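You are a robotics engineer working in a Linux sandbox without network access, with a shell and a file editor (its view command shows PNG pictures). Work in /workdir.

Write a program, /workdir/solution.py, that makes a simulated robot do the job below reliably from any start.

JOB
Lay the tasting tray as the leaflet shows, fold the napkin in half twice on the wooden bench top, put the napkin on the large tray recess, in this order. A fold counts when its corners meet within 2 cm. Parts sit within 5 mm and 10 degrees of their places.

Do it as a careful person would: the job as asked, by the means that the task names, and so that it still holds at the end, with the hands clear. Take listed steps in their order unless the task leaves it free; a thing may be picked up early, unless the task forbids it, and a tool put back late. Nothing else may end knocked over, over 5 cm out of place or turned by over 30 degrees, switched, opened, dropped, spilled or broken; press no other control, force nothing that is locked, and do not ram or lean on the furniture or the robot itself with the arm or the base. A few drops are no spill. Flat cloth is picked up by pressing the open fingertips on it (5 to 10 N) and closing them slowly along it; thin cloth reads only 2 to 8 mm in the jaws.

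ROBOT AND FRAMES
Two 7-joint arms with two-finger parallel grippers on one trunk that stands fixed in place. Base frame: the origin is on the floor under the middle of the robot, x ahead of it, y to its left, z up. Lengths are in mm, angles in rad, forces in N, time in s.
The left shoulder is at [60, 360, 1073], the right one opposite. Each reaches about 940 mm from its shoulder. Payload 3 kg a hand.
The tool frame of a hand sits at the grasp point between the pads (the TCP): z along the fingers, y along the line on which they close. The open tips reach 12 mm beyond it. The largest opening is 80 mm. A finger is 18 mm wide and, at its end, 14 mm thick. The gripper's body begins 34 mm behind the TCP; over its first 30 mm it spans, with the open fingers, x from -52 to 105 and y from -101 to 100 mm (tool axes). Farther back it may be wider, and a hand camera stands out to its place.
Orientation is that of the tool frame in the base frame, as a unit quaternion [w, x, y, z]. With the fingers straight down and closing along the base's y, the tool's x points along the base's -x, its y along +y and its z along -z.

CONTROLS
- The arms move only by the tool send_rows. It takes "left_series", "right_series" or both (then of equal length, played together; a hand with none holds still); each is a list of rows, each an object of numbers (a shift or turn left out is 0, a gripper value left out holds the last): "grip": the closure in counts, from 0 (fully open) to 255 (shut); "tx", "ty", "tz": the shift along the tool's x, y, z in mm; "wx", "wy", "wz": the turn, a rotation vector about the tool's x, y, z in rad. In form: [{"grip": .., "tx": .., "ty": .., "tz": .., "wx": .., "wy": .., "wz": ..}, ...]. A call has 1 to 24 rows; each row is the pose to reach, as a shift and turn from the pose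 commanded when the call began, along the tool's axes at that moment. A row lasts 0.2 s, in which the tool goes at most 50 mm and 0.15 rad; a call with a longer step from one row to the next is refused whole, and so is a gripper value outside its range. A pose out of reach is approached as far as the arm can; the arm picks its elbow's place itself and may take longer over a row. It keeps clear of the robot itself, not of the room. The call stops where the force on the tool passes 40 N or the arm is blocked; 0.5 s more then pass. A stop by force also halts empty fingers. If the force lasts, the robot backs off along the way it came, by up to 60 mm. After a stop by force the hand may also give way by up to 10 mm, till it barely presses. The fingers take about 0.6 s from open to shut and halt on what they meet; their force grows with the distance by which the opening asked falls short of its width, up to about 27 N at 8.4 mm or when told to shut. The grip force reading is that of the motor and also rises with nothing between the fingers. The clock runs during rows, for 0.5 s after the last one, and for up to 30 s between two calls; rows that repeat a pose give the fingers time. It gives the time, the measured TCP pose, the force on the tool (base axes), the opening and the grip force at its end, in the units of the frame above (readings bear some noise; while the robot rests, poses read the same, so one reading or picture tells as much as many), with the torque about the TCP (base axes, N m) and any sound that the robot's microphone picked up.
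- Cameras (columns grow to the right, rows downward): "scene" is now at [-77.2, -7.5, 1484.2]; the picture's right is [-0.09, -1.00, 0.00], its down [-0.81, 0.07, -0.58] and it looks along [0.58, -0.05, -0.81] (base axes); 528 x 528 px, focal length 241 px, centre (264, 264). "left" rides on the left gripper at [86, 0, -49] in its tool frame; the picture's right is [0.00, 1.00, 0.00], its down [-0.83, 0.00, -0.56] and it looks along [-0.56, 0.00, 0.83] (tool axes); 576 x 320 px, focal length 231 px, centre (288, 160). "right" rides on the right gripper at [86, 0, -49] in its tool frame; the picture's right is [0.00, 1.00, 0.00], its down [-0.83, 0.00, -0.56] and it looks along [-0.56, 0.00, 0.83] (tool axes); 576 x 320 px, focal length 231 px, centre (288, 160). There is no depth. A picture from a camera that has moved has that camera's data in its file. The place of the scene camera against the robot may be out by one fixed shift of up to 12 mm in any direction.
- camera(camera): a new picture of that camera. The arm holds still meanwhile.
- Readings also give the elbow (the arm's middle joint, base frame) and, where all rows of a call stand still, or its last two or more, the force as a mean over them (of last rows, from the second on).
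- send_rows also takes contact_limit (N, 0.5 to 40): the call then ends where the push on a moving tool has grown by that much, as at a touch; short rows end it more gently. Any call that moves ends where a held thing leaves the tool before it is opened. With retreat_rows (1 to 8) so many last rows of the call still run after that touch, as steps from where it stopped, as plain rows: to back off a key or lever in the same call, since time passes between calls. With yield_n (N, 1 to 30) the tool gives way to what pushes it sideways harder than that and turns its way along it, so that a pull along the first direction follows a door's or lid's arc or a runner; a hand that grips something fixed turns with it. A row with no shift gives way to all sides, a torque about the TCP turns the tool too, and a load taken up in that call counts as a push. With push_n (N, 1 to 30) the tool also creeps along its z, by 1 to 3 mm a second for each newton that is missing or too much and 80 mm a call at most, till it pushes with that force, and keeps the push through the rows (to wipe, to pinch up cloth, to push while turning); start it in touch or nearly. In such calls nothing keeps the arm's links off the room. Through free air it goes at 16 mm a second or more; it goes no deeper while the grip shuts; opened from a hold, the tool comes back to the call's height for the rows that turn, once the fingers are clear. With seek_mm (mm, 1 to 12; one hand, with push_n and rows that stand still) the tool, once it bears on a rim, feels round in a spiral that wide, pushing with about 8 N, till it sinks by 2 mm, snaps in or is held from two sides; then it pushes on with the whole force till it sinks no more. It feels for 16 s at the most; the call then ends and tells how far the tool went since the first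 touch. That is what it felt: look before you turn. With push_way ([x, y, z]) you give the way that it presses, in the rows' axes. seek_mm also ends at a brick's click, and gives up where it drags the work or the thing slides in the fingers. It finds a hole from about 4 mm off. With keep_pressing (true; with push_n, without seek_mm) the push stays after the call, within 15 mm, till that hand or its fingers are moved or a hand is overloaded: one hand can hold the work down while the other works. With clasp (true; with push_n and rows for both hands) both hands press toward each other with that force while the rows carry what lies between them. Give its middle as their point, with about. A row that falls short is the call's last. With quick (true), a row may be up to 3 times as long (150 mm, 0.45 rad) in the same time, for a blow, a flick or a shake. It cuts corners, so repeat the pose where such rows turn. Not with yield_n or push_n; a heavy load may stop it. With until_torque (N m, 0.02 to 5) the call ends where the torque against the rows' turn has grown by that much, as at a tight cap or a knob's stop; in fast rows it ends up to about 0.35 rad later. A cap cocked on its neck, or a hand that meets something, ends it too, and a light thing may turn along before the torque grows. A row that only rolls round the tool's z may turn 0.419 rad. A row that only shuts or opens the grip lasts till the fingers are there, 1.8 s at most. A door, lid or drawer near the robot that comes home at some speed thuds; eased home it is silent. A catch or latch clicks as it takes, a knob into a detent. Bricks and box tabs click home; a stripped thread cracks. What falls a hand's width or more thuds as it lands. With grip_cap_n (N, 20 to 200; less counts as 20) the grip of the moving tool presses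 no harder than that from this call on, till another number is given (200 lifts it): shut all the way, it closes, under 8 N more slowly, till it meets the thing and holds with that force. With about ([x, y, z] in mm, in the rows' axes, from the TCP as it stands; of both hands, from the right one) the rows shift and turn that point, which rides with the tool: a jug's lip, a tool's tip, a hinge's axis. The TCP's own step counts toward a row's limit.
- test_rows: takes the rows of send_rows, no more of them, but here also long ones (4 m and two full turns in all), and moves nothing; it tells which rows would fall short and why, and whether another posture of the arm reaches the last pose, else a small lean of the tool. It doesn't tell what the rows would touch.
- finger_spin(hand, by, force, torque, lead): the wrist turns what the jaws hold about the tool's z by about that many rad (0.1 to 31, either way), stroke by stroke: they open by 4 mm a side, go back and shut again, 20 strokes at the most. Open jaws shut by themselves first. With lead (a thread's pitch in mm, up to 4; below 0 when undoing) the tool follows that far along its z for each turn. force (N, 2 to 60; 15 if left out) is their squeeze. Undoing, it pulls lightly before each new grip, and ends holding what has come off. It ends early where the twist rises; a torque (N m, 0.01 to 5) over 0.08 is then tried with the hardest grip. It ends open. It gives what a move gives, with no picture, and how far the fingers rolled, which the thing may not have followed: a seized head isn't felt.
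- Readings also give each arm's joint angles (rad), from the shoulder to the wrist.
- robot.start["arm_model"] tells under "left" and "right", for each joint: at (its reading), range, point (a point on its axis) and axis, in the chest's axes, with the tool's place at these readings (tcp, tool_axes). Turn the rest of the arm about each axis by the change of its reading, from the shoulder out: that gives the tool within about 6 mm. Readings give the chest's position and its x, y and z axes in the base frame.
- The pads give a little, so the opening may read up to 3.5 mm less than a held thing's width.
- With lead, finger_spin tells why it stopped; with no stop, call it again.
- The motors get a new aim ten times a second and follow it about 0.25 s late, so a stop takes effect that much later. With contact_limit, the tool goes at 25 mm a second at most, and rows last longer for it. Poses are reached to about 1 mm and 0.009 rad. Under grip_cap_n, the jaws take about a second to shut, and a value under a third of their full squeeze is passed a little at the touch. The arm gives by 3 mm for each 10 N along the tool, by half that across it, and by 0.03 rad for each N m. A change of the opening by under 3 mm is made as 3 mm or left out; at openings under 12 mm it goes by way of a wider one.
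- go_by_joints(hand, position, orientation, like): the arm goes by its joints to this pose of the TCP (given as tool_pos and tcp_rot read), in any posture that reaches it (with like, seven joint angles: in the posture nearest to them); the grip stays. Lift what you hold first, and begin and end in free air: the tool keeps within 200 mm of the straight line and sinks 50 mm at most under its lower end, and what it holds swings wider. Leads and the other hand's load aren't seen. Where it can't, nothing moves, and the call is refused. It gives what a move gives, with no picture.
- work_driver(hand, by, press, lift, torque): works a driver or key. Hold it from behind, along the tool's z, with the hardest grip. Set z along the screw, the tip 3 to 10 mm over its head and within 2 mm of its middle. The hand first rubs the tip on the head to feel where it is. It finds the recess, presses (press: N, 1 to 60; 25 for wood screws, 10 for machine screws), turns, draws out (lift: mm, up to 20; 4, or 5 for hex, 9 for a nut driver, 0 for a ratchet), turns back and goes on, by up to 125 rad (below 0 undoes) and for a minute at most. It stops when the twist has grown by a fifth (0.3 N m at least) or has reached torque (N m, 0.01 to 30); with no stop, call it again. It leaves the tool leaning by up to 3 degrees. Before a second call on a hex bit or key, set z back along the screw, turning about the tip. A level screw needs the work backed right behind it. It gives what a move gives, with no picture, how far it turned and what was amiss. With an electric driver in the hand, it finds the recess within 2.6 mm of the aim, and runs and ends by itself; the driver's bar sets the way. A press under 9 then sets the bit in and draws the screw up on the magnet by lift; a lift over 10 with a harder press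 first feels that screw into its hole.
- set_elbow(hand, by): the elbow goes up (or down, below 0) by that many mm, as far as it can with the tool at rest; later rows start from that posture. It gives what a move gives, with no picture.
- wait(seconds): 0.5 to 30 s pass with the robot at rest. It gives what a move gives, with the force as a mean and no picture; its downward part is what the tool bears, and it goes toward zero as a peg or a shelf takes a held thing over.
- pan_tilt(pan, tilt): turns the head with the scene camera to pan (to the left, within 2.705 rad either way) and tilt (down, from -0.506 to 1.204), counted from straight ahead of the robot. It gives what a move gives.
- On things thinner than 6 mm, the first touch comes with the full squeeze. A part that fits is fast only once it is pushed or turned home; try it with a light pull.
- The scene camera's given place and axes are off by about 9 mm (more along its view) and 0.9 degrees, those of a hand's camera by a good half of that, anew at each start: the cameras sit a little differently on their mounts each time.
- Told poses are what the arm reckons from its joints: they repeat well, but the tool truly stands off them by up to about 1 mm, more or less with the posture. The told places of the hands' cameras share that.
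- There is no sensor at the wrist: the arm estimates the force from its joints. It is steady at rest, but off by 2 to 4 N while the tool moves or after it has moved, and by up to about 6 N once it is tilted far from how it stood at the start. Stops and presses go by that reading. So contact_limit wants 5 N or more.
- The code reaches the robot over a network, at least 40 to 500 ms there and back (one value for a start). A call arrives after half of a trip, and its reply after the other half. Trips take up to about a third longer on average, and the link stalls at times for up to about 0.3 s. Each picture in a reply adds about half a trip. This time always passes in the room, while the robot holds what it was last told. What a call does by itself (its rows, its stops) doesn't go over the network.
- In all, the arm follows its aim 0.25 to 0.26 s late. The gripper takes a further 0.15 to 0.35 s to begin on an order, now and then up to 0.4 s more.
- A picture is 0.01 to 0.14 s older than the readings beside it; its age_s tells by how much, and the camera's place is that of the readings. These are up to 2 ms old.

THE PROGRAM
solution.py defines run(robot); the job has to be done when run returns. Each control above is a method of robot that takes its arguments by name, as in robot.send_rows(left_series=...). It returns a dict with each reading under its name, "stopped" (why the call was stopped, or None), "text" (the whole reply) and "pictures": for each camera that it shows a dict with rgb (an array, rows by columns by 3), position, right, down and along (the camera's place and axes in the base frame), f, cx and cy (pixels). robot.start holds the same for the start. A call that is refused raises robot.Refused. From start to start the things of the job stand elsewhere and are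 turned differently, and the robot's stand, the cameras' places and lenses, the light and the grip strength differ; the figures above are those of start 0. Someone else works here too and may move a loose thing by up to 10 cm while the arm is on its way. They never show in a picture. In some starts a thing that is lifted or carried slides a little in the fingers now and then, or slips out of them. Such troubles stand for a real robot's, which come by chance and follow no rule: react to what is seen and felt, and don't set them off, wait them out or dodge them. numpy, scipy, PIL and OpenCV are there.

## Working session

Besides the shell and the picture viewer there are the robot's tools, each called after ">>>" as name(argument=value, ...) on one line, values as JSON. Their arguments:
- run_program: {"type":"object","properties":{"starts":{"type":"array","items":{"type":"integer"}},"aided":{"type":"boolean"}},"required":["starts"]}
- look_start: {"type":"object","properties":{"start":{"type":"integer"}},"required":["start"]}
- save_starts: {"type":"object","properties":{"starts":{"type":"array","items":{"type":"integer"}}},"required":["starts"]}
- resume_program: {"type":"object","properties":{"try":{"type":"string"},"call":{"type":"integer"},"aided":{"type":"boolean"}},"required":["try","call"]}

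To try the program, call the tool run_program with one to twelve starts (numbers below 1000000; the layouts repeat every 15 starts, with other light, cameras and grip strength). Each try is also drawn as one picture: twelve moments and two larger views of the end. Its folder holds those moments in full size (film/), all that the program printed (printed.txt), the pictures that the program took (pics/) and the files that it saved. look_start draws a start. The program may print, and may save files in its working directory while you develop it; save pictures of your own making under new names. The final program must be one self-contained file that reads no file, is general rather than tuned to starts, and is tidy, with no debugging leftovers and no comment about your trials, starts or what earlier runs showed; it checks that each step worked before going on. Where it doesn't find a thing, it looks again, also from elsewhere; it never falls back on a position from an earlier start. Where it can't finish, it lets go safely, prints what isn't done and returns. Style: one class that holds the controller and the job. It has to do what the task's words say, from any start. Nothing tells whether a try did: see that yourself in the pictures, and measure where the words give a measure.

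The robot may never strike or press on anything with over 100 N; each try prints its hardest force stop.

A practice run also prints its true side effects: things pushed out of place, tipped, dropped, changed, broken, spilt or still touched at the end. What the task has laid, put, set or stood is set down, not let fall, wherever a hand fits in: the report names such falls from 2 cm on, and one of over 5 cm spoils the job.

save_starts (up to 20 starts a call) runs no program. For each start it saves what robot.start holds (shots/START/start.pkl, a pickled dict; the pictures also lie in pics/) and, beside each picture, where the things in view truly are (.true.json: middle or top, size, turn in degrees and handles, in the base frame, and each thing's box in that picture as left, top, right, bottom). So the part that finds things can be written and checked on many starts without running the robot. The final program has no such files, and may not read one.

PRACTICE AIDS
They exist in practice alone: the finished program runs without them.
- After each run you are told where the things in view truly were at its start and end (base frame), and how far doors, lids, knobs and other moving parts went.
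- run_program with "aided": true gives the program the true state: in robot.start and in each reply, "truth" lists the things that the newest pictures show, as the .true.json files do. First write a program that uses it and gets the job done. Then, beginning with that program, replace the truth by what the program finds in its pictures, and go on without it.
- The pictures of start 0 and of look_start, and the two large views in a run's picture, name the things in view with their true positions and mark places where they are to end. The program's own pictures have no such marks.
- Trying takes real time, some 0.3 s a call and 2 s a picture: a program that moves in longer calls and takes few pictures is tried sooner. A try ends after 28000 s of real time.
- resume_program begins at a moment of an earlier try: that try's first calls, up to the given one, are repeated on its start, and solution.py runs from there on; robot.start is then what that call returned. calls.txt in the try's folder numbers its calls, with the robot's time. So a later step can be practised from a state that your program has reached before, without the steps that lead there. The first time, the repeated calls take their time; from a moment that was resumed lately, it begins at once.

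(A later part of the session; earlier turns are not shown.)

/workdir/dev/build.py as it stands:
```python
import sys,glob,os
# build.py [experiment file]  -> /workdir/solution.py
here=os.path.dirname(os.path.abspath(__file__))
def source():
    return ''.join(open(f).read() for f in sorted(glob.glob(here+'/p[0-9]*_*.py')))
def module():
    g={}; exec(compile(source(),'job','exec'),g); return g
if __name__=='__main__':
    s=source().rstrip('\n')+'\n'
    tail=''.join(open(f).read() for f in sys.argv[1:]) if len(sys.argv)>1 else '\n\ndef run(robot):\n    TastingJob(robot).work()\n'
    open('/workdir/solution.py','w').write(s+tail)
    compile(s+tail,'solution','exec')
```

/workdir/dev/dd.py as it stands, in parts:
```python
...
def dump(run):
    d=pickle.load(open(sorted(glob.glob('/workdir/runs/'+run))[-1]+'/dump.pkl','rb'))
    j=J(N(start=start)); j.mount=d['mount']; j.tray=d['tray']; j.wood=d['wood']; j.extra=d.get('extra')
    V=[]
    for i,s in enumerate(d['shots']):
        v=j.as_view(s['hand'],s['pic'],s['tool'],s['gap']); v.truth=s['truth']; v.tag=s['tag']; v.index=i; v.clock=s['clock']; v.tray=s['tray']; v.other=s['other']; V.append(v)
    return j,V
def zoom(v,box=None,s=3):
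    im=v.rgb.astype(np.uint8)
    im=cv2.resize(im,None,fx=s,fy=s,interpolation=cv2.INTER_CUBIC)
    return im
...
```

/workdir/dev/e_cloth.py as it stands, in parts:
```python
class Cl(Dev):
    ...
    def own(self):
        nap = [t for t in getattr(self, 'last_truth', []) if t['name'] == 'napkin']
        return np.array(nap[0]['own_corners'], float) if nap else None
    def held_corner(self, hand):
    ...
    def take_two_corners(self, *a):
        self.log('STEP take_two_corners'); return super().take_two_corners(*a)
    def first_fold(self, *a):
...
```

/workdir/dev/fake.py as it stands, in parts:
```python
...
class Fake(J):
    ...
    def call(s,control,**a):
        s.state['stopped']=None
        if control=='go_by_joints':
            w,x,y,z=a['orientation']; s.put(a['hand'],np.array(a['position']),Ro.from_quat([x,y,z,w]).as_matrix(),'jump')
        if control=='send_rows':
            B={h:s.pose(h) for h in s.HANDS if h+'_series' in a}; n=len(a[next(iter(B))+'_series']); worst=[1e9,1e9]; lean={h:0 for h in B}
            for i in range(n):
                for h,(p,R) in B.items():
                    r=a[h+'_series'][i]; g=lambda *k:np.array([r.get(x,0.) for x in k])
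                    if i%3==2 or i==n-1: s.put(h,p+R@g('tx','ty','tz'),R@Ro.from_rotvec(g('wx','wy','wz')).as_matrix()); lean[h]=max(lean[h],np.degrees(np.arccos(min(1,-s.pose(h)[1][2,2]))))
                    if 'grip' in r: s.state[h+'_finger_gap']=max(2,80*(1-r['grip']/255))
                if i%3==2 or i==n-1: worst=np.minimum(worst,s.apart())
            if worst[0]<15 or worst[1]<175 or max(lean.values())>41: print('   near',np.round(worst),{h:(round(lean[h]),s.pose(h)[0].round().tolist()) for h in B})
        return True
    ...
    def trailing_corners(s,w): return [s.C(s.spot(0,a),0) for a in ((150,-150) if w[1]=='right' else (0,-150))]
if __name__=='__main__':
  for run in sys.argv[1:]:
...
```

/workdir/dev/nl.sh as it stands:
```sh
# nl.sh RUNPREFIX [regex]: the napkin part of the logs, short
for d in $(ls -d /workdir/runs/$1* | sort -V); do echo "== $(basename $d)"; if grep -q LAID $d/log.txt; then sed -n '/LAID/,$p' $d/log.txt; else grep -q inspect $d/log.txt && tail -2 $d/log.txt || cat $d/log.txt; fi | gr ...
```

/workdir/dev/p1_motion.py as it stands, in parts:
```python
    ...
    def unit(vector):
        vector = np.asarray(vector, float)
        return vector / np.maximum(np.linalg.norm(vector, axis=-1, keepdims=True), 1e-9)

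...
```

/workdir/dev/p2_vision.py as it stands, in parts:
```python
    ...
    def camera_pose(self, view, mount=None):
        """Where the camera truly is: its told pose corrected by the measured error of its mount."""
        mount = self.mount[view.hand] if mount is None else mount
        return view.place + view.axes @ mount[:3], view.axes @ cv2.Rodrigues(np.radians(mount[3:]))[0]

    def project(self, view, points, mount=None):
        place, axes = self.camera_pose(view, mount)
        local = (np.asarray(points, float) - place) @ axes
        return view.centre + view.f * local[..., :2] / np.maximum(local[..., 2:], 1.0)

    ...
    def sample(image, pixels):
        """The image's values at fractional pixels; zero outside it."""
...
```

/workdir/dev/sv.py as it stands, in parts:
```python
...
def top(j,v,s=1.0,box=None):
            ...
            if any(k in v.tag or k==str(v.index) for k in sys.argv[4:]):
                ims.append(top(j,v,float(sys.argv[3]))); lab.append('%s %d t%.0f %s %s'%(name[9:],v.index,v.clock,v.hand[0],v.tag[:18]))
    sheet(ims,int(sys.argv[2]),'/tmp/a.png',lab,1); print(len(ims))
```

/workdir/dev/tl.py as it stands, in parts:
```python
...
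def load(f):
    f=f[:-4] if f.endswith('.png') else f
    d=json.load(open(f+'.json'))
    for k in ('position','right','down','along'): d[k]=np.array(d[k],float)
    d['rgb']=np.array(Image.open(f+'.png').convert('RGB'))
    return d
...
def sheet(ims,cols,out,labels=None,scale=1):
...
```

```bash
cd /workdir/dev; for s in 2 3 5 7 12 14; do bash nl.sh 026_start$s "pinch |hangs|hung.*\) \(|corner \[|STEP|NOTE" 130 | awk '/STEP first_fold|STEP second/{skip=1} /hangs/{skip=0} /==/{print} !skip' | grep -v "==.*=" | awk '{ if ($2=="corner") {last=$0} else { if ($2=="pinch" && last!="" && intwo) print last; if ($0~/take_two/) intwo=1; if ($0~/lay_open|NOTE/) intwo=0; if ($2!="pinch" || intwo) print; last=""} }' | sed 's/STEP take_two_corners/TWO/; s/ corner / c /; s/True/T/g; s/False/F/g' | grep -v "lay_open" | cut -c1-75; done | uniq | sed 's/hangs \(\[[^]]*\]\).*/hangs \1/' | paste -sd'|' | sed 's/|[0-9]* hangs/\nhangs/g; s/|==/\n==/g; s/|[0-9]* /|/g'
```

```text
== 026_start2
hangs [64. -5. -371.]|TWO|c [689. 121.] 111 open 92 blunt 2 T T c0@19|pinch r F [684. 136. 802.] y111 p7 gap 38.4 c0@64 c3@155|c [691. 123.] 115 open 89 blunt 0 T T c0@19|pinch r T [683. 142. 754.] y90 p7 gap 2.3 c0@11 c3@137|hung ('l',2.0,'c2@63 c1@236') ('r',2.3,'c0@12 c3@254')|c [678. 161.] -0 open 105 blunt 7 T F c3@10|pinch l T [698. 161. 754.] y0 p0 gap 8.8 c3@19 c1@43|NOTE a hand that held the napkin was stopped
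hangs [10. -1. -316.]|TWO|c [647. 136.] 36 open 80 blunt 6 T T c2@35|pinch r T [663. 148. 754.] y36 p1 gap 2.7 c2@18 c3@73|hung ('l',2.3,'c0@59 c1@216') ('r',2.7,'c2@39 c3@245')|c [668. 136.] 24 open 116 blunt 1 T F c3@11|pinch l T [686. 143. 754.] y24 p0 gap 1.6 c3@25 c1@28|hung ('l',2.3,'c1@26 c2@272') ('r',3.1,'c2@38 c3@250')
== 026_start3
hangs [17. -1. -354.]|TWO|NOTE the place for a pinch is out of reach
hangs [-20. 2. -300.]|NOTE a hand that held the napkin was stopped
hangs [2. -0. -284.]
hangs [35. -3. -353.]|TWO|c [718. 61.] 77 open 53 blunt 12 T F c2@5|pinch r T [724. 79. 754.] y78 p7 gap 2.4 c2@19 c1@135|hung ('l',2.1,'c0@61 c3@238') ('r',2.4,'c2@20 c3@242')|c [684. 124.] 6 open 97 blunt 2 T T c1@2|pinch l T [702. 126. 753.] y6 p0 gap 1.8 c1@15 c3@60|hung ('l',2.1,'c1@16 c2@282') ('r',3.1,'c2@20 c3@218')
== 026_start5
hangs [-37. 3. -363.]|TWO|c [642. 36.] 40 open 65 blunt 7 T F c0@11|pinch r T [657. 49. 754.] y40 p0 gap 2.2 c0@32 c1@81|hung ('l',1.8,'c2@41 c1@259') ('r',2.2,'c0@31 c1@267')|c [676. 101.] -6 open 94 blunt 3 T T c3@1|pinch l T [695. 98. 753.] y-6 p0 gap 2.1 c3@12 c1@51|hung ('l',2.0,'c3@12 c2@291') ('r',2.2,'c0@30 c1@250')
hangs [20. -2. -313.]|TWO|c [711. 5.] 122 open 16 blunt inf T F c0@6|pinch r F [702. 20. 803.] y122 p-0 gap 31.9 c0@55 c1@104|c [705. 4.] 120 open 21 blunt inf T F c0@8|pinch r T [696. 23. 754.] y119 p-0 gap 2.2 c0@30 c1@84|hung ('l',2.0,'c2@77 c3@217') ('r',2.2,'c0@31 c1@101')|c [710. 84.] 1 open 104 blunt 1 T T c3@9|pinch l T [729. 83. 753.] y0 p0 gap 2.2 c3@18 c2@86|hung ('l',2.2,'c3@16 c1@162') ('r',2.2,'c0@11 c1@120')
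hangs [21. -2. -279.]
hangs [-35. 3. -273.]
hangs [-10. 1. -248.]|NOTE the napkin stays bunched up
hangs [-24. 2. -241.]
hangs [47. -4. -335.]|TWO|c [642. 8.] 73 open 121 blunt 5 T F c1@52|pinch r T [648. 26. 755.] y73 p0 gap 2.5 c1@36 c0@52|hung ('l',2.7,'c3@60 c2@189') ('r',2.5,'c1@51 c0@228')|NOTE a hand was stopped on its way to the napkin
hangs [-33. 3. -290.]
hangs [-13. 1. -291.]
hangs [10. -1. -257.]|NOTE the napkin stays bunched up
hangs [-40. 4. -362.]|TWO|c [660. 61.] 58 open 50 blunt 31 T F c3@27|pinch r T [671. 77. 755.] y58 p0 gap 3.4 c3@16 c0@164|hung ('l',2.5,'c1@59 c2@207') ('r',3.2,'c3@18 c0@174')|c [762. 135.] -36 open 91 blunt 6 T T c2@10|pinch l T [776. 125. 754.] y-36 p0 gap 2.9 c2@27 c0@107|hung ('l',2.9,'c2@26 c1@137') ('r',3.4,'c3@17 c0@158')
== 026_start7
hangs [-50. 5. -296.]
hangs [34. -3. -356.]|TWO|c [673. 164.] 68 open 101 blunt 3 T T c3@64|pinch r T [680. 180. 754.] y68 p14 gap 2.2 c3@39 c2@198|hung ('l',2.0,'c1@61 c0@230') ('r',2.2,'c3@51 c2@233')|NOTE a hand was stopped on its way to the napkin
hangs [-16. 2. -248.]
hangs [28. -3. -352.]|TWO|c [680. 174.] 54 open 133 blunt 1 T F c0@12|pinch r T [691. 189. 756.] y54 p14 gap 3.1 c0@32 c3@110|hung ('l',2.0,'c2@65 c1@218') ('r',2.7,'c0@34 c3@108')|NOTE a hand that held the napkin was stopped
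hangs [-41. 4. -339.]|TWO|c [648. 200.] 65 open 111 blunt 5 T T c1@8|pinch r T [657. 216. 755.] y64 p14 gap 10.3 c1@13 c2@111|hung ('l',1.8,'c3@65 c2@226') ('r',10.1,'c1@14 c2@242')|c [663. 258.] -7 open 82 blunt 3 T T c0@1|pinch l T [683. 255. 752.] y-7 p0 gap 2.3 c0@19 c2@42|hung ('l',2.2,'c0@21 c1@276') ('r',10.3,'c1@14 c2@233')
hangs [20. -2. -216.]
hangs [15. -1. -292.]
hangs [18. -2. -330.]|TWO|c [685. 152.] 87 open 105 blunt 1 T T c3@27|pinch r T [688. 170. 754.] y87 p14 gap 3.1 c3@14 c0@68|hung ('l',2.2,'c1@104 c2@177') ('r',2.9,'c3@16 c0@251')|c [616. 166.] 12 open 89 blunt 4 T T c0@7|pinch l T [634. 169. 752.] y13 p0 gap 2.2 c0@17 c2@150|hung ('l',2.2,'c0@19 c3@261') ('r',2.2,'c3@35 c0@281')
== 026_start12
hangs [-45. 4. -327.]|TWO|c [685. 67.] 72 open 88 blunt 10 T F c1@10|pinch r T [692. 84. 753.] y72 p0 gap 2.5 c1@17 c0@115|hung ('l',9.2,'c3@69 c2@221') ('r',2.5,'c1@17 c0@284')|c [620. 119.] 5 open 86 blunt 2 T T c0@1|pinch l T [639. 120. 753.] y6 p0 gap 2.1 c0@20 c2@79|hung ('l',2.1,'c0@17 c3@279') ('r',2.5,'c1@16 c0@280')
hangs [-33. 3. -216.]|NOTE the napkin is not seen to hang from the fingers
hangs [-15. 1. -300.]|TWO|NOTE a hand was stopped on its way to the napkin
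hangs [11. -1. -300.]
hangs [-5. 1. -322.]|TWO|c [689. 62.] 89 open 46 blunt 3 T F c2@3|pinch r F [691. 80. 802.] y89 p-0 gap 42.0 c2@65 c1@121|c [690. 62.] 90 open 46 blunt 3 T F c2@4|pinch r F [691. 84. 802.] y90 p0 gap 37.8 c2@65 c1@119|c [689. 62.] 89 open 46 blunt 2 T F c2@3|pinch r T [691. 89. 753.] y89 p0 gap 2.5 c2@27 c1@100|hung ('l',2.1,'c0@63 c3@132') ('r',2.5,'c2@26 c1@183')|c [731. 183.] -16 open 106 blunt 3 T T c3@8|pinch l T [750. 177. 752.] y-16 p0 gap 1.9 c3@3 c1@123|hung ('l',1.9,'c3@3 c0@268') ('r',2.3,'c2@25 c1@151')
== 026_start14
hangs [38. -3. -367.]|TWO|c [674. 99.] 70 open 94 blunt 3 T T c0@5|pinch r T [682. 117. 754.] y70 p0 gap 2.4 c0@14 c3@124|hung ('l',2.1,'c2@57 c1@241') ('r',2.4,'c0@14 c3@148')|c [712. 205.] -23 open 113 blunt 3 T F c1@8|pinch l T [730. 198. 753.] y-23 p0 gap 2.1 c1@21 c3@114|hung ('l',2.1,'c1@18 c3@129') ('r',2.4,'c0@15 c3@143')
hangs [18. -2. -277.]
hangs [7. -1. -306.]|TWO|c [672. 60.] 57 open 108 blunt 1 T T c0@8|pinch r T [684. 76. 754.] y57 p1 gap 2.7 c0@22 c3@79|hung ('l',2.1,'c2@43 c1@141') ('r',2.4,'c0@22 c3@157')|c [736. 113.] -10 open 132 blunt 0 T F c3@80|pinch l T [754. 110. 754.] y-10 p0 gap 1.8 c3@63 c1@138|NOTE the napkin slipped out of the fingers
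hangs [-72. 6. -248.]
hangs [-28. 2. -343.]|TWO|c [697. 64.] 83 open 93 blunt 1 T T c0@14|pinch r T [701. 82. 754.] y82 p0 gap 2.4 c0@23 c1@113|hung ('l',2.1,'c2@72 c3@216') ('r',2.4,'c0@24 c1@258')|c [677. 117.] -2 open 112 blunt 7 T F c1@20|pinch l T [696. 115. 754.] y-2 p1 gap 1.8 c1@15 c3@52|hung ('l',3.0,'c1@67 c3@178') ('r',2.1,'c0@11 c3@211')
hangs [11. -1. -350.]|TWO|c [722. 87.] 91 open 105 blunt 2 T T c0@51|pinch r T [723. 106. 755.] y66 p7 gap 2.7 c0@26 c3@107|hung ('l',2.4,'c2@58 c1@206') ('r',2.4,'c0@42 c3@171')|c [745. 162.] -15 open 131 blunt 1 T F c1@73|pinch l T [763. 157. 756.] y-15 p0 gap 3.6 c1@56 c3@76|hung ('l',1.8,'c3@107 c2@184') ('r',2.4,'c0@41 c1@205')
```

```bash
cd /workdir/dev; cat dd.py; cat > hs.py <<'E'
import sys,glob,pickle
from dd import *
# hs.py RUN cols size [i j ...]: crops of the scene pictures taken while the napkin hangs
def crop(pic,truth,size):
    pos=np.array(pic['position']); A=np.array([pic[k] for k in('right','down','along')])
    pr=lambda p:(lambda l:np.array([pic['cx'],pic['cy']])+pic['f']*l[...,:2]/l[...,2:])((np.array(p,float)-pos)@A.T)
    t=[t for t in truth if t['name']=='napkin']
    if not t: return np.zeros((size,size,3),np.uint8)
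    C=pr(t[0]['own_corners']); c=(C.max(0)+C.min(0))/2; h=70; s=size/(2*h)
    M=np.array([[s,0,size/2-s*c[0]],[0,s,size/2-s*c[1]]])
    im=cv2.warpAffine(np.asarray(pic['rgb'])[...,:3].astype(np.uint8),M,(size,size),flags=cv2.INTER_CUBIC)
    for k,p in enumerate(C): 
        q=tuple(int(v) for v in (p-c)*s+size/2); cv2.circle(im,q,2,(255,0,0),-1); cv2.putText(im,str(k),(q[0]+3,q[1]-3),0,0.45,(255,255,0))
    return im
if __name__=='__main__':
    ims=[];lab=[]
    for name in sys.argv[1].split(','):
        D=pickle.load(open('/workdir/runs/%s/dump.pkl'%name,'rb'))
        for i,(tag,clock,pic,truth) in enumerate(D['extra']):
            if len(sys.argv)<=4 or str(i) in sys.argv[4:]: ims.append(crop(pic,truth,int(sys.argv[3]))); lab.append('%s %d t%.0f'%(name[9:],i,clock))
    sheet(ims,int(sys.argv[2]),'/tmp/a.png',lab,1); print(len(ims))
E
python3 hs.py 026_start14 5 280
```

```text
import build,pickle,numpy as np,cv2,glob
from tl import *
from types import SimpleNamespace as N
np.set_printoptions(precision=1,suppress=True,linewidth=170)
J=build.module()['TastingJob']
start=pickle.load(open('/workdir/shots/0/start.pkl','rb'))
def dump(run):
    d=pickle.load(open(sorted(glob.glob('/workdir/runs/'+run))[-1]+'/dump.pkl','rb'))
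    j=J(N(start=start)); j.mount=d['mount']; j.tray=d['tray']; j.wood=d['wood']; j.extra=d.get('extra')
    V=[]
    for i,s in enumerate(d['shots']):
        v=j.as_view(s['hand'],s['pic'],s['tool'],s['gap']); v.truth=s['truth']; v.tag=s['tag']; v.index=i; v.clock=s['clock']; v.tray=s['tray']; v.other=s['other']; V.append(v)
    return j,V
def zoom(v,box=None,s=3):
    im=v.rgb.astype(np.uint8)
    im=cv2.resize(im,None,fx=s,fy=s,interpolation=cv2.INTER_CUBIC)
    return im
def dots(im,px,s,c,r=1):
    for p in np.reshape(px,(-1,2)):
        if np.isfinite(p).all(): cv2.circle(im,(int(round((p[0]+.5)*s)),int(round((p[1]+.5)*s))),r,c,-1)
13
```

View /tmp/a.png

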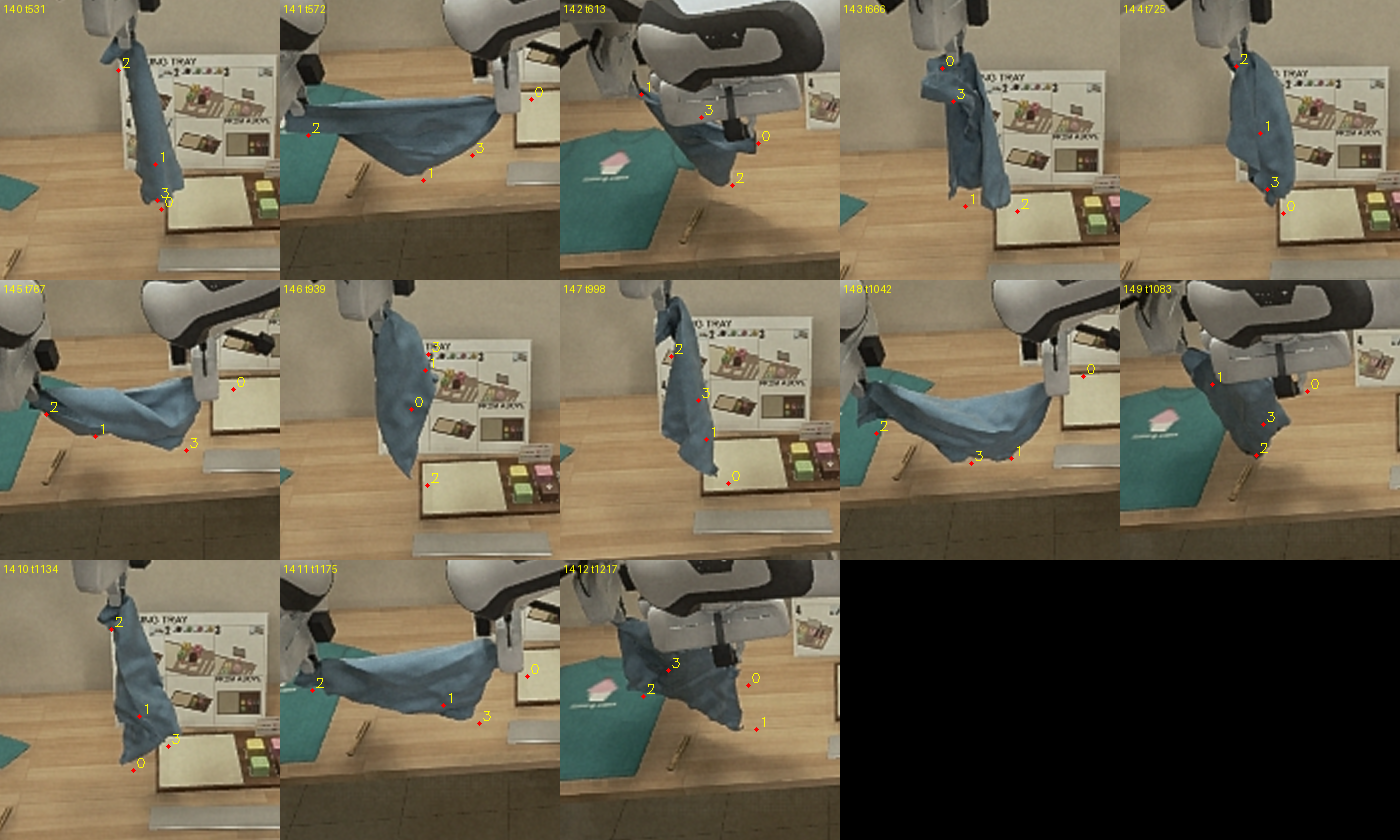

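```bash
cd /workdir/dev; cat > rv.py <<'E'
import sys
from dd import *
# rv.py RUN cols scale idx...: raw pictures with true corners
j,V=dump(sys.argv[1]); s=float(sys.argv[3]); ims=[];lab=[]
if len(sys.argv)==4:
    print([(v.index,int(v.clock),v.hand[0],v.tag.split('/')[0][:8]) for v in V if 'napkin' in v.tag or 'corner' in v.tag or 'pinch' in v.tag or 'lowest' in v.tag or 'fold' in v.tag]); sys.exit()
for i in sys.argv[4:]:
    v=V[int(i)]; im=np.clip(zoom(v,s=s)*(200/np.percentile(v.rgb[...,0],85)),0,255).astype(np.uint8)
    for t in v.truth:
        if t['name']=='napkin':
            for k,p in enumerate(j.project(v,np.array(t['own_corners'],float))):
                q=tuple(int(x) for x in np.clip((p+.5)*s,-999,9999)); cv2.circle(im,q,3,(255,0,0),1); cv2.putText(im,str(k),(q[0]+3,q[1]-3),0,0.5,(255,255,0))
    ims.append(im); lab.append('%d t%.0f %s'%(v.index,v.clock,v.tag[:20]))
sheet(ims,int(sys.argv[2]),'/tmp/a.png',lab,1)
E
python3 rv.py 026_start14 3 1; python3 rv.py 026_start14 2 1.2 73 74 75 76 78 80
```

```text
[(73, 504, 'l', 'survey_n'), (74, 520, 'l', 'pinch'), (75, 537, 'r', 'lowest_p'), (76, 551, 'r', 'see_corn'), (77, 564, 'r', 'pinch'), (78, 590, 'l', 'see_corn'), (79, 603, 'l', 'pinch'), (80, 641, 'l', 'survey_n'), (81, 657, 'l', 'pinch'), (82, 671, 'r', 'lowest_p'), (83, 697, 'l', 'survey_n'), (84, 713, 'l', 'pinch'), (85, 730, 'r', 'lowest_p'), (86, 745, 'r', 'see_corn'), (87, 759, 'r', 'pinch'), (88, 785, 'l', 'see_corn'), (89, 800, 'l', 'pinch'), (90, 840, 'l', 'survey_n'), (91, 844, 'l', 'see_corn'), (92, 850, 'r', 'see_corn'), (93, 865, 'l', 'pinch'), (94, 869, 'l', 'see_corn'), (95, 881, 'l', 'pinch'), (96, 913, 'l', 'survey_n'), (97, 928, 'l', 'pinch'), (98, 945, 'r', 'lowest_p'), (99, 971, 'l', 'survey_n'), (100, 986, 'l', 'pinch'), (101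, 1004, 'r', 'lowest_p'), (102, 1018, 'r', 'see_corn'), (103, 1022, 'r', 'see_corn'), (104, 1034, 'r', 'pinch'), (105, 1059, 'l', 'see_corn'), (106, 1072, 'l', 'pinch'), (107, 1107, 'l', 'survey_n'), (108, 1124, 'l', 'pinch'), (109, 1140, 'r', 'lowest_p'), (110, 1154, 'r', 'see_corn'), (111, 1167, 'r', 'pinch'), (112, 1193, 'l', 'see_corn'), (113, 1207, 'l', 'pinch'), (114, 1239, 'l', 'survey_n')]
```

View /tmp/a.png

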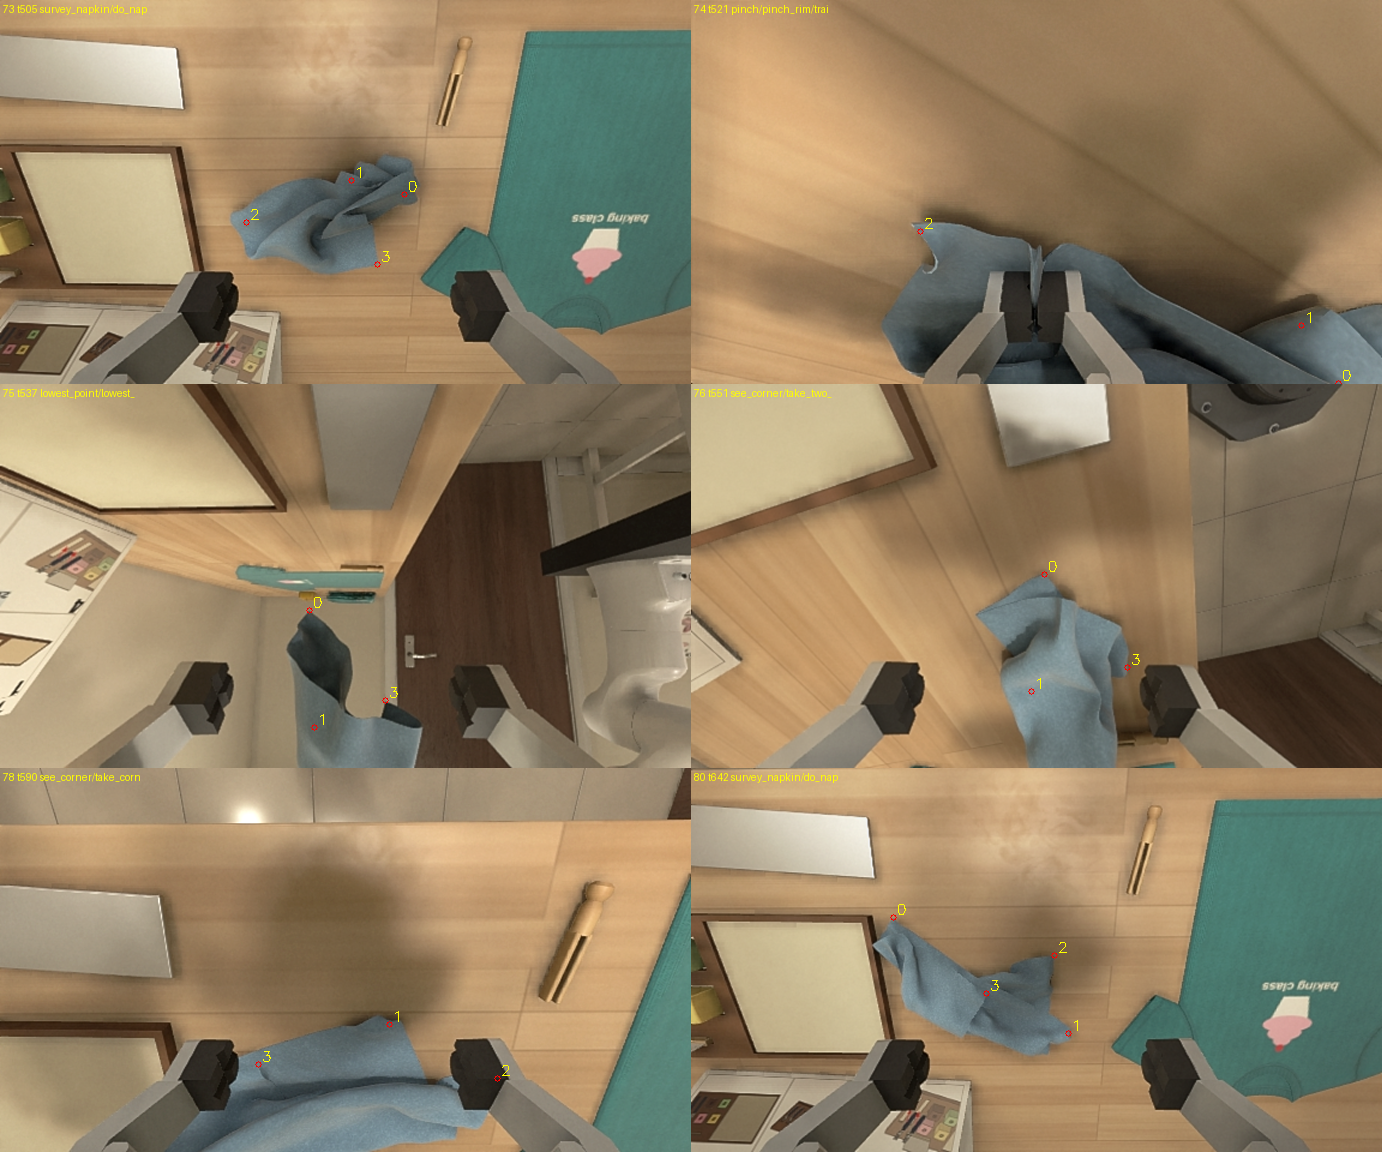

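```bash
cd /workdir/dev; cat > tv.py <<'E'
import sys,glob
from sv import *
# tv.py RUNPREFIX cols scale hand tagword: the last close look before each pinch, with the pinch marked
ims=[];lab=[]
s=float(sys.argv[3])
for d in sorted(glob.glob('/workdir/runs/'+sys.argv[1]+'*'),key=lambda s:int(s.split('start')[-1].split('_')[0])):
    name=d.split('/')[-1]; j,V=dump(name)
    for v,w in zip(V,V[1:]):
        if v.tag.startswith('see_corner') and w.tag.startswith('pinch') and v.hand==sys.argv[4] and sys.argv[5] in v.tag+w.tag and w.gap<16:
            p=w.tool[0]; d=(v.tool[1][:2,1]@[[0,-1],[1,0]]); c=p[:2]+50*d
            box=(c[0]-120,c[0]+120,c[1]-120,c[1]+120); im=top(j,v,s,box)
            cv2.drawMarker(im,(int((box[3]-p[1])*s),int((box[1]-p[0])*s)),(0,255,0),0,8)
            ims.append(im); lab.append('%s %d t%.0f'%(name[9:],v.index,v.clock))
sheet(ims,int(sys.argv[2]),'/tmp/a.png',lab,1); print(len(ims))
E
python3 tv.py 026 7 0.85 right take_two; cp /tmp/a.png /tmp/b.png; python3 tv.py 026 7 0.85 left take_two; nproc
```

```text
21
18
2
```

View /tmp/b.png

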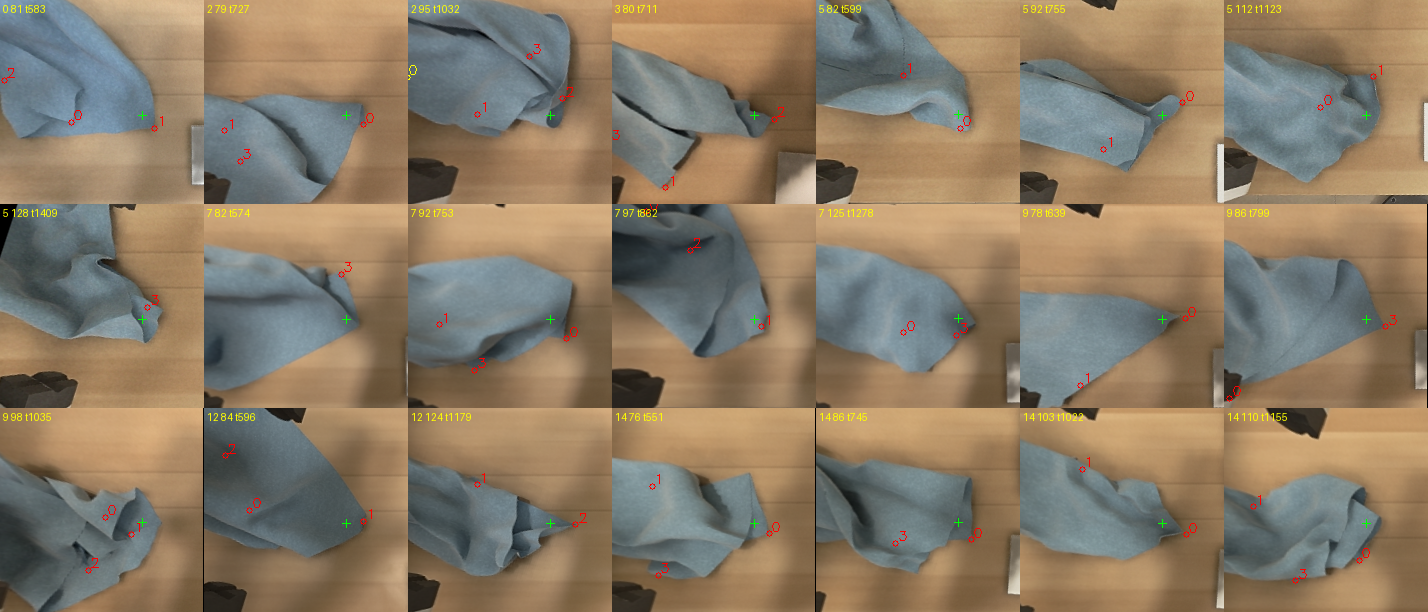

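View /tmp/a.png

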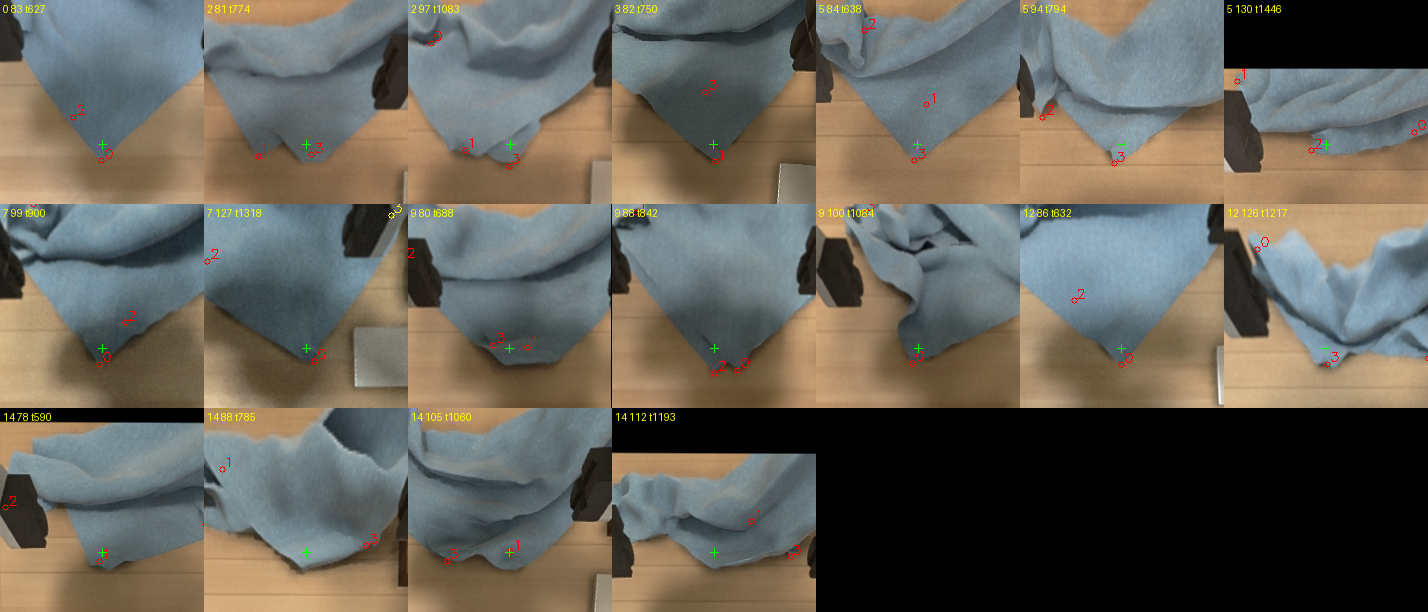

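```bash
cd /workdir/dev; cat > lv.py <<'E'
import sys,glob
from dd import *
ims=[];lab=[]
s=float(sys.argv[3])
for d in sorted(glob.glob('/workdir/runs/'+sys.argv[1]+'*'),key=lambda s:int(s.split('start')[-1].split('_')[0])):
    name=d.split('/')[-1]; j,V=dump(name)
    for v in V:
        T=[t for t in v.truth if t['name']=='napkin']
        if v.tag.startswith('lowest') and T:
            top=v.other[0]; C=np.array(T[0]['own_corners'],float); low=C[np.argmin(C[:,2])]
            side=np.cross(j.unit((top-v.place)*[1,1,0]),j.UP)
            a,h=np.meshgrid(np.arange(-90,90,1/s),np.arange(190,-45,-1/s))
            base=np.r_[(top[:2]+low[:2])/2,low[2]]
            X=base+a[...,None]*side+h[...,None]*j.UP
            im=np.clip(j.sample(v.rgb,j.project(v,X))*(220/np.percentile(v.rgb[...,0],85)),0,255).astype(np.uint8)
            n=np.cross(side,j.UP)
            for k,c in enumerate(C):
                cp,_=j.camera_pose(v); q=cp+(c-cp)*((base-cp)@n)/((c-cp)@n)-base
                q=(int((q@side+90)*s),int((190-q[2])*s)); cv2.circle(im,q,3,(255,0,0),1); cv2.putText(im,str(k),(q[0]+3,q[1]-3),0,0.45,(255,255,0))
            ims.append(im); lab.append('%s t%.0f L%.0f'%(name[9:],v.clock,top[2]-low[2]))
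sheet(ims,int(sys.argv[2]),'/tmp/a.png',lab,1); print(len(ims))
E
python3 lv.py 026 11 0.75
```

```text
47
```

View /tmp/a.png

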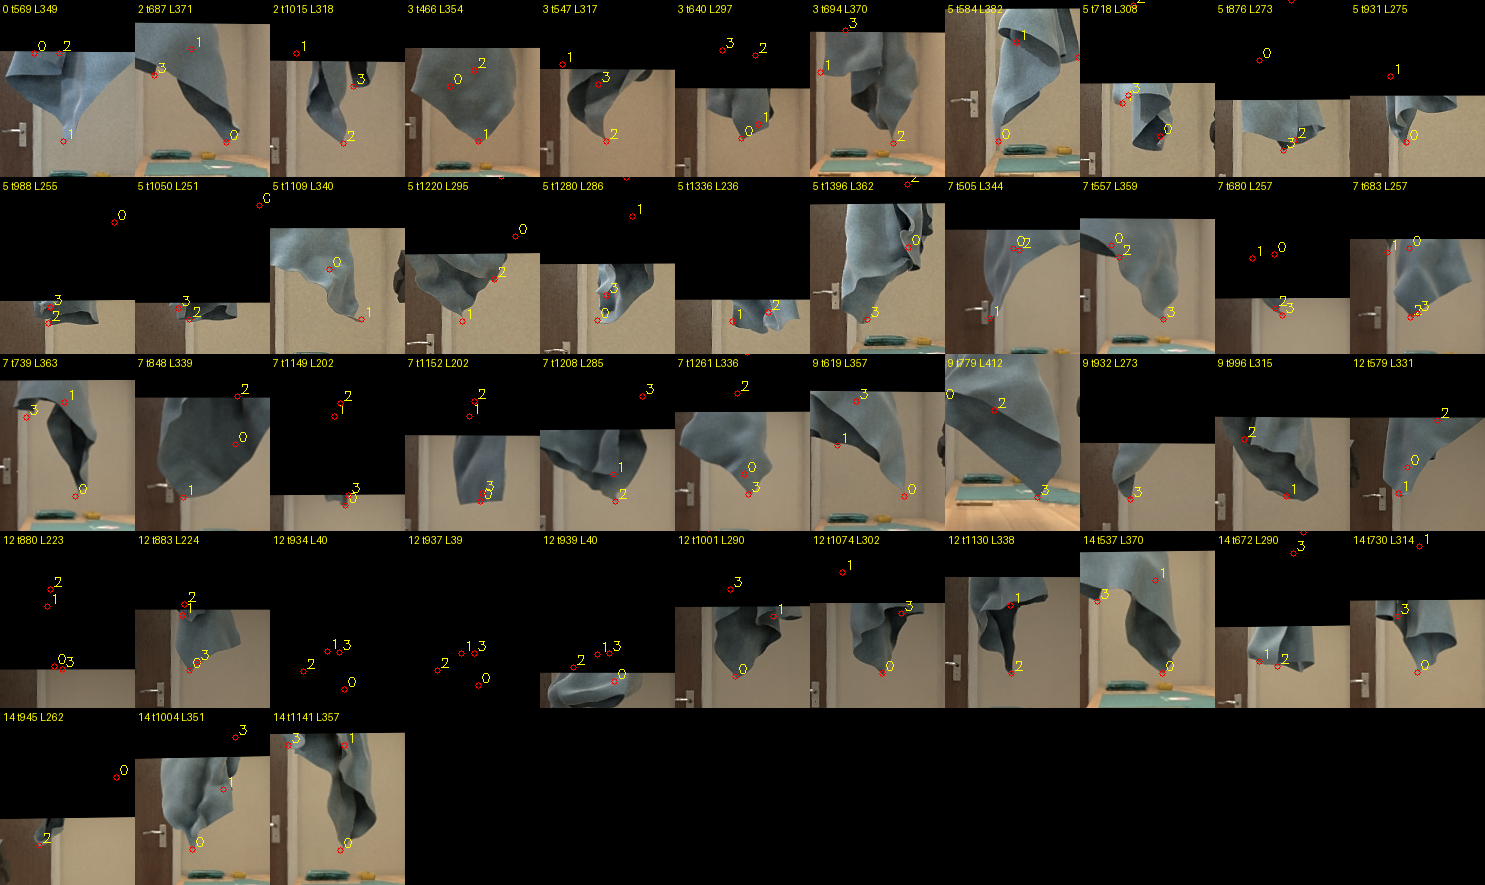

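```bash
cd /workdir/dev; bash nl.sh 026_start7 "pinch |hung|corner |STEP|NOTE|MARK|SHORT" 200 | awk '$1>=950 && $1<=1117'; bash nl.sh 026_start12 "pinch |hung|corner |STEP|NOTE|MARK|SHORT" 200 | awk '$1>=720 && $1<=850'; python3 rv.py 026_start7 3 1 | tr -d " '" | cut -c380-800; python3 rv.py 026_start7 3 0.85 106 107 108 109 110 111 112 113 114
```

```text
950 corner [755. 381.] -67 open 96 blunt 4 True True c3@4
950 corner [623. 109.] 18 open 88 blunt 3 True True c2@4
950 STEP first_fold
953 corner [757. 381.] -72 open 95 blunt 2 True True c3@2
959 corner [623. 112.] 17 open 91 blunt 3 True True c2@1
971 pinch l True [763. 364. 752.] y-72 p0 gap 2.0 c3@19 c0@107
985 pinch r True [642. 118. 758.] y17 p0 gap 1.6 c2@20 c1@66
994 hung ('l',2.0,'c3@19 c0@282') ('r',1.6,'c2@20 c1@274')
1002 corner [766. 436.] -80 open 89 blunt 1 True True c0@4
1002 corner [596. 187.] 10 open 92 blunt 1 True True c1@3
1024 MARK folded 300.0 True 315x157 fill 0.93 ([((1,2),8),((0,3),13)],[[9.0,165.0],[17.0,-143.0],[13.0,-136.0],[14.0,168.0]],[3.0,4.0,2.0,14.0])
1024 STEP second_fold
1030 corner [710. 106.] 100 open 91 blunt 2 True True c1@143
1037 corner [590. 191.] 10 open 89 blunt 6 True True c1@4
1049 pinch l True [610. 195. 753.] y10 p0 gap 2.0 c2@17 c1@21
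1069 pinch r True [707. 124. 755.] y88 p8 gap 2.3 c1@116 c2@120
1080 hung ('l',2.0,'c2@16 c1@24') ('r',2.3,'c1@131 c2@134')
1088 corner [640. 277.] -69 open 83 blunt 4 True True c0@4
1088 corner [602. 116.] 17 open 142 blunt inf True False c3@159
1116 MARK folded 150.0 False 158x155 fill 0.84 ([((0,3),12),((0,2),19),((2,3),24),((1,2),24),((1,3),26),((0,1),31)],[[-3.0,-57.0],[21.0,-77.0],[-1.0,-73.0],[9.0,-54.0]],[1.0,3.0,11.0,1.0])
1116 corner [630. 264.] -60 open 73 blunt 7 True False c0@6
1116 corner [607. 108.] 45 open 94 blunt 2 True True c1@134
725 hung ('l',1.9,'c3@15 c2@286') ('r',2.1,'c2@19 c3@261')
734 corner [765. 337.] -78 open 90 blunt 2 True True c0@3
734 corner [613. 78.] 14 open 111 blunt 0 True True c1@4
752 MARK folded 300.0 True 316x154 fill 0.95 ([((1,2),8),((0,3),29)],[[2.0,151.0],[35.0,-150.0],[34.0,-155.0],[20.0,130.0]],[6.0,15.0,21.0,16.0])
752 STEP second_fold
757 corner [724. -0.] 98 open 96 blunt 3 True True c1@139
763 corner [612. 75.] 20 open 107 blunt 1 True True c2@5
781 pinch l True [630. 81. 753.] y20 p1 gap 2.9 c1@12 c2@27
799 pinch r True [722. 18. 754.] y99 p0 gap 2.1 c1@115 c2@126
808 hung ('l',2.7,'c1@10 c2@25') ('r',2.1,'c1@128 c2@146')
817 corner [648. 178.] -65 open 90 blunt 1 True True c0@4
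817 corner [604. 71.] 10 open 112 blunt 2 True True c0@120
848 MARK folded 150.0 False 189x161 fill 0.77 ([((0,1),15),((0,2),42),((1,2),43),((0,3),80),((1,3),84),((2,3),121)],[[9.0,-45.0],[5.0,-42.0],[-19.0,-76.0],[77.0,-3.0]],[1.0,15.0,4.0,1.0])
848 corner [647. 183.] -90 open 145 blunt inf True False c1@2
848 corner [599. 103.] 1 open 123 blunt 1 True False c2@69
_n),(95,833,l,pinch),(96,848,r,lowest_p),(97,862,r,see_corn),(98,875,r,pinch),(99,899,l,see_corn),(100,911,l,pinch),(101,949,l,survey_n),(102,953,l,see_corn),(103,958,r,see_corn),(104,970,l,pinch),(105,985,r,pinch),(106,1002,r,trailing),(107,1002,l,trailing),(108,1024,l,survey_n),(109,1029,r,see_corn),(110,1036,l,see_corn),(111,1049,l,pinch),(112,1069,r,pinch),(113,1088,l,trailing),(114,1116,l,survey_n),(115,1135,l,pi
```

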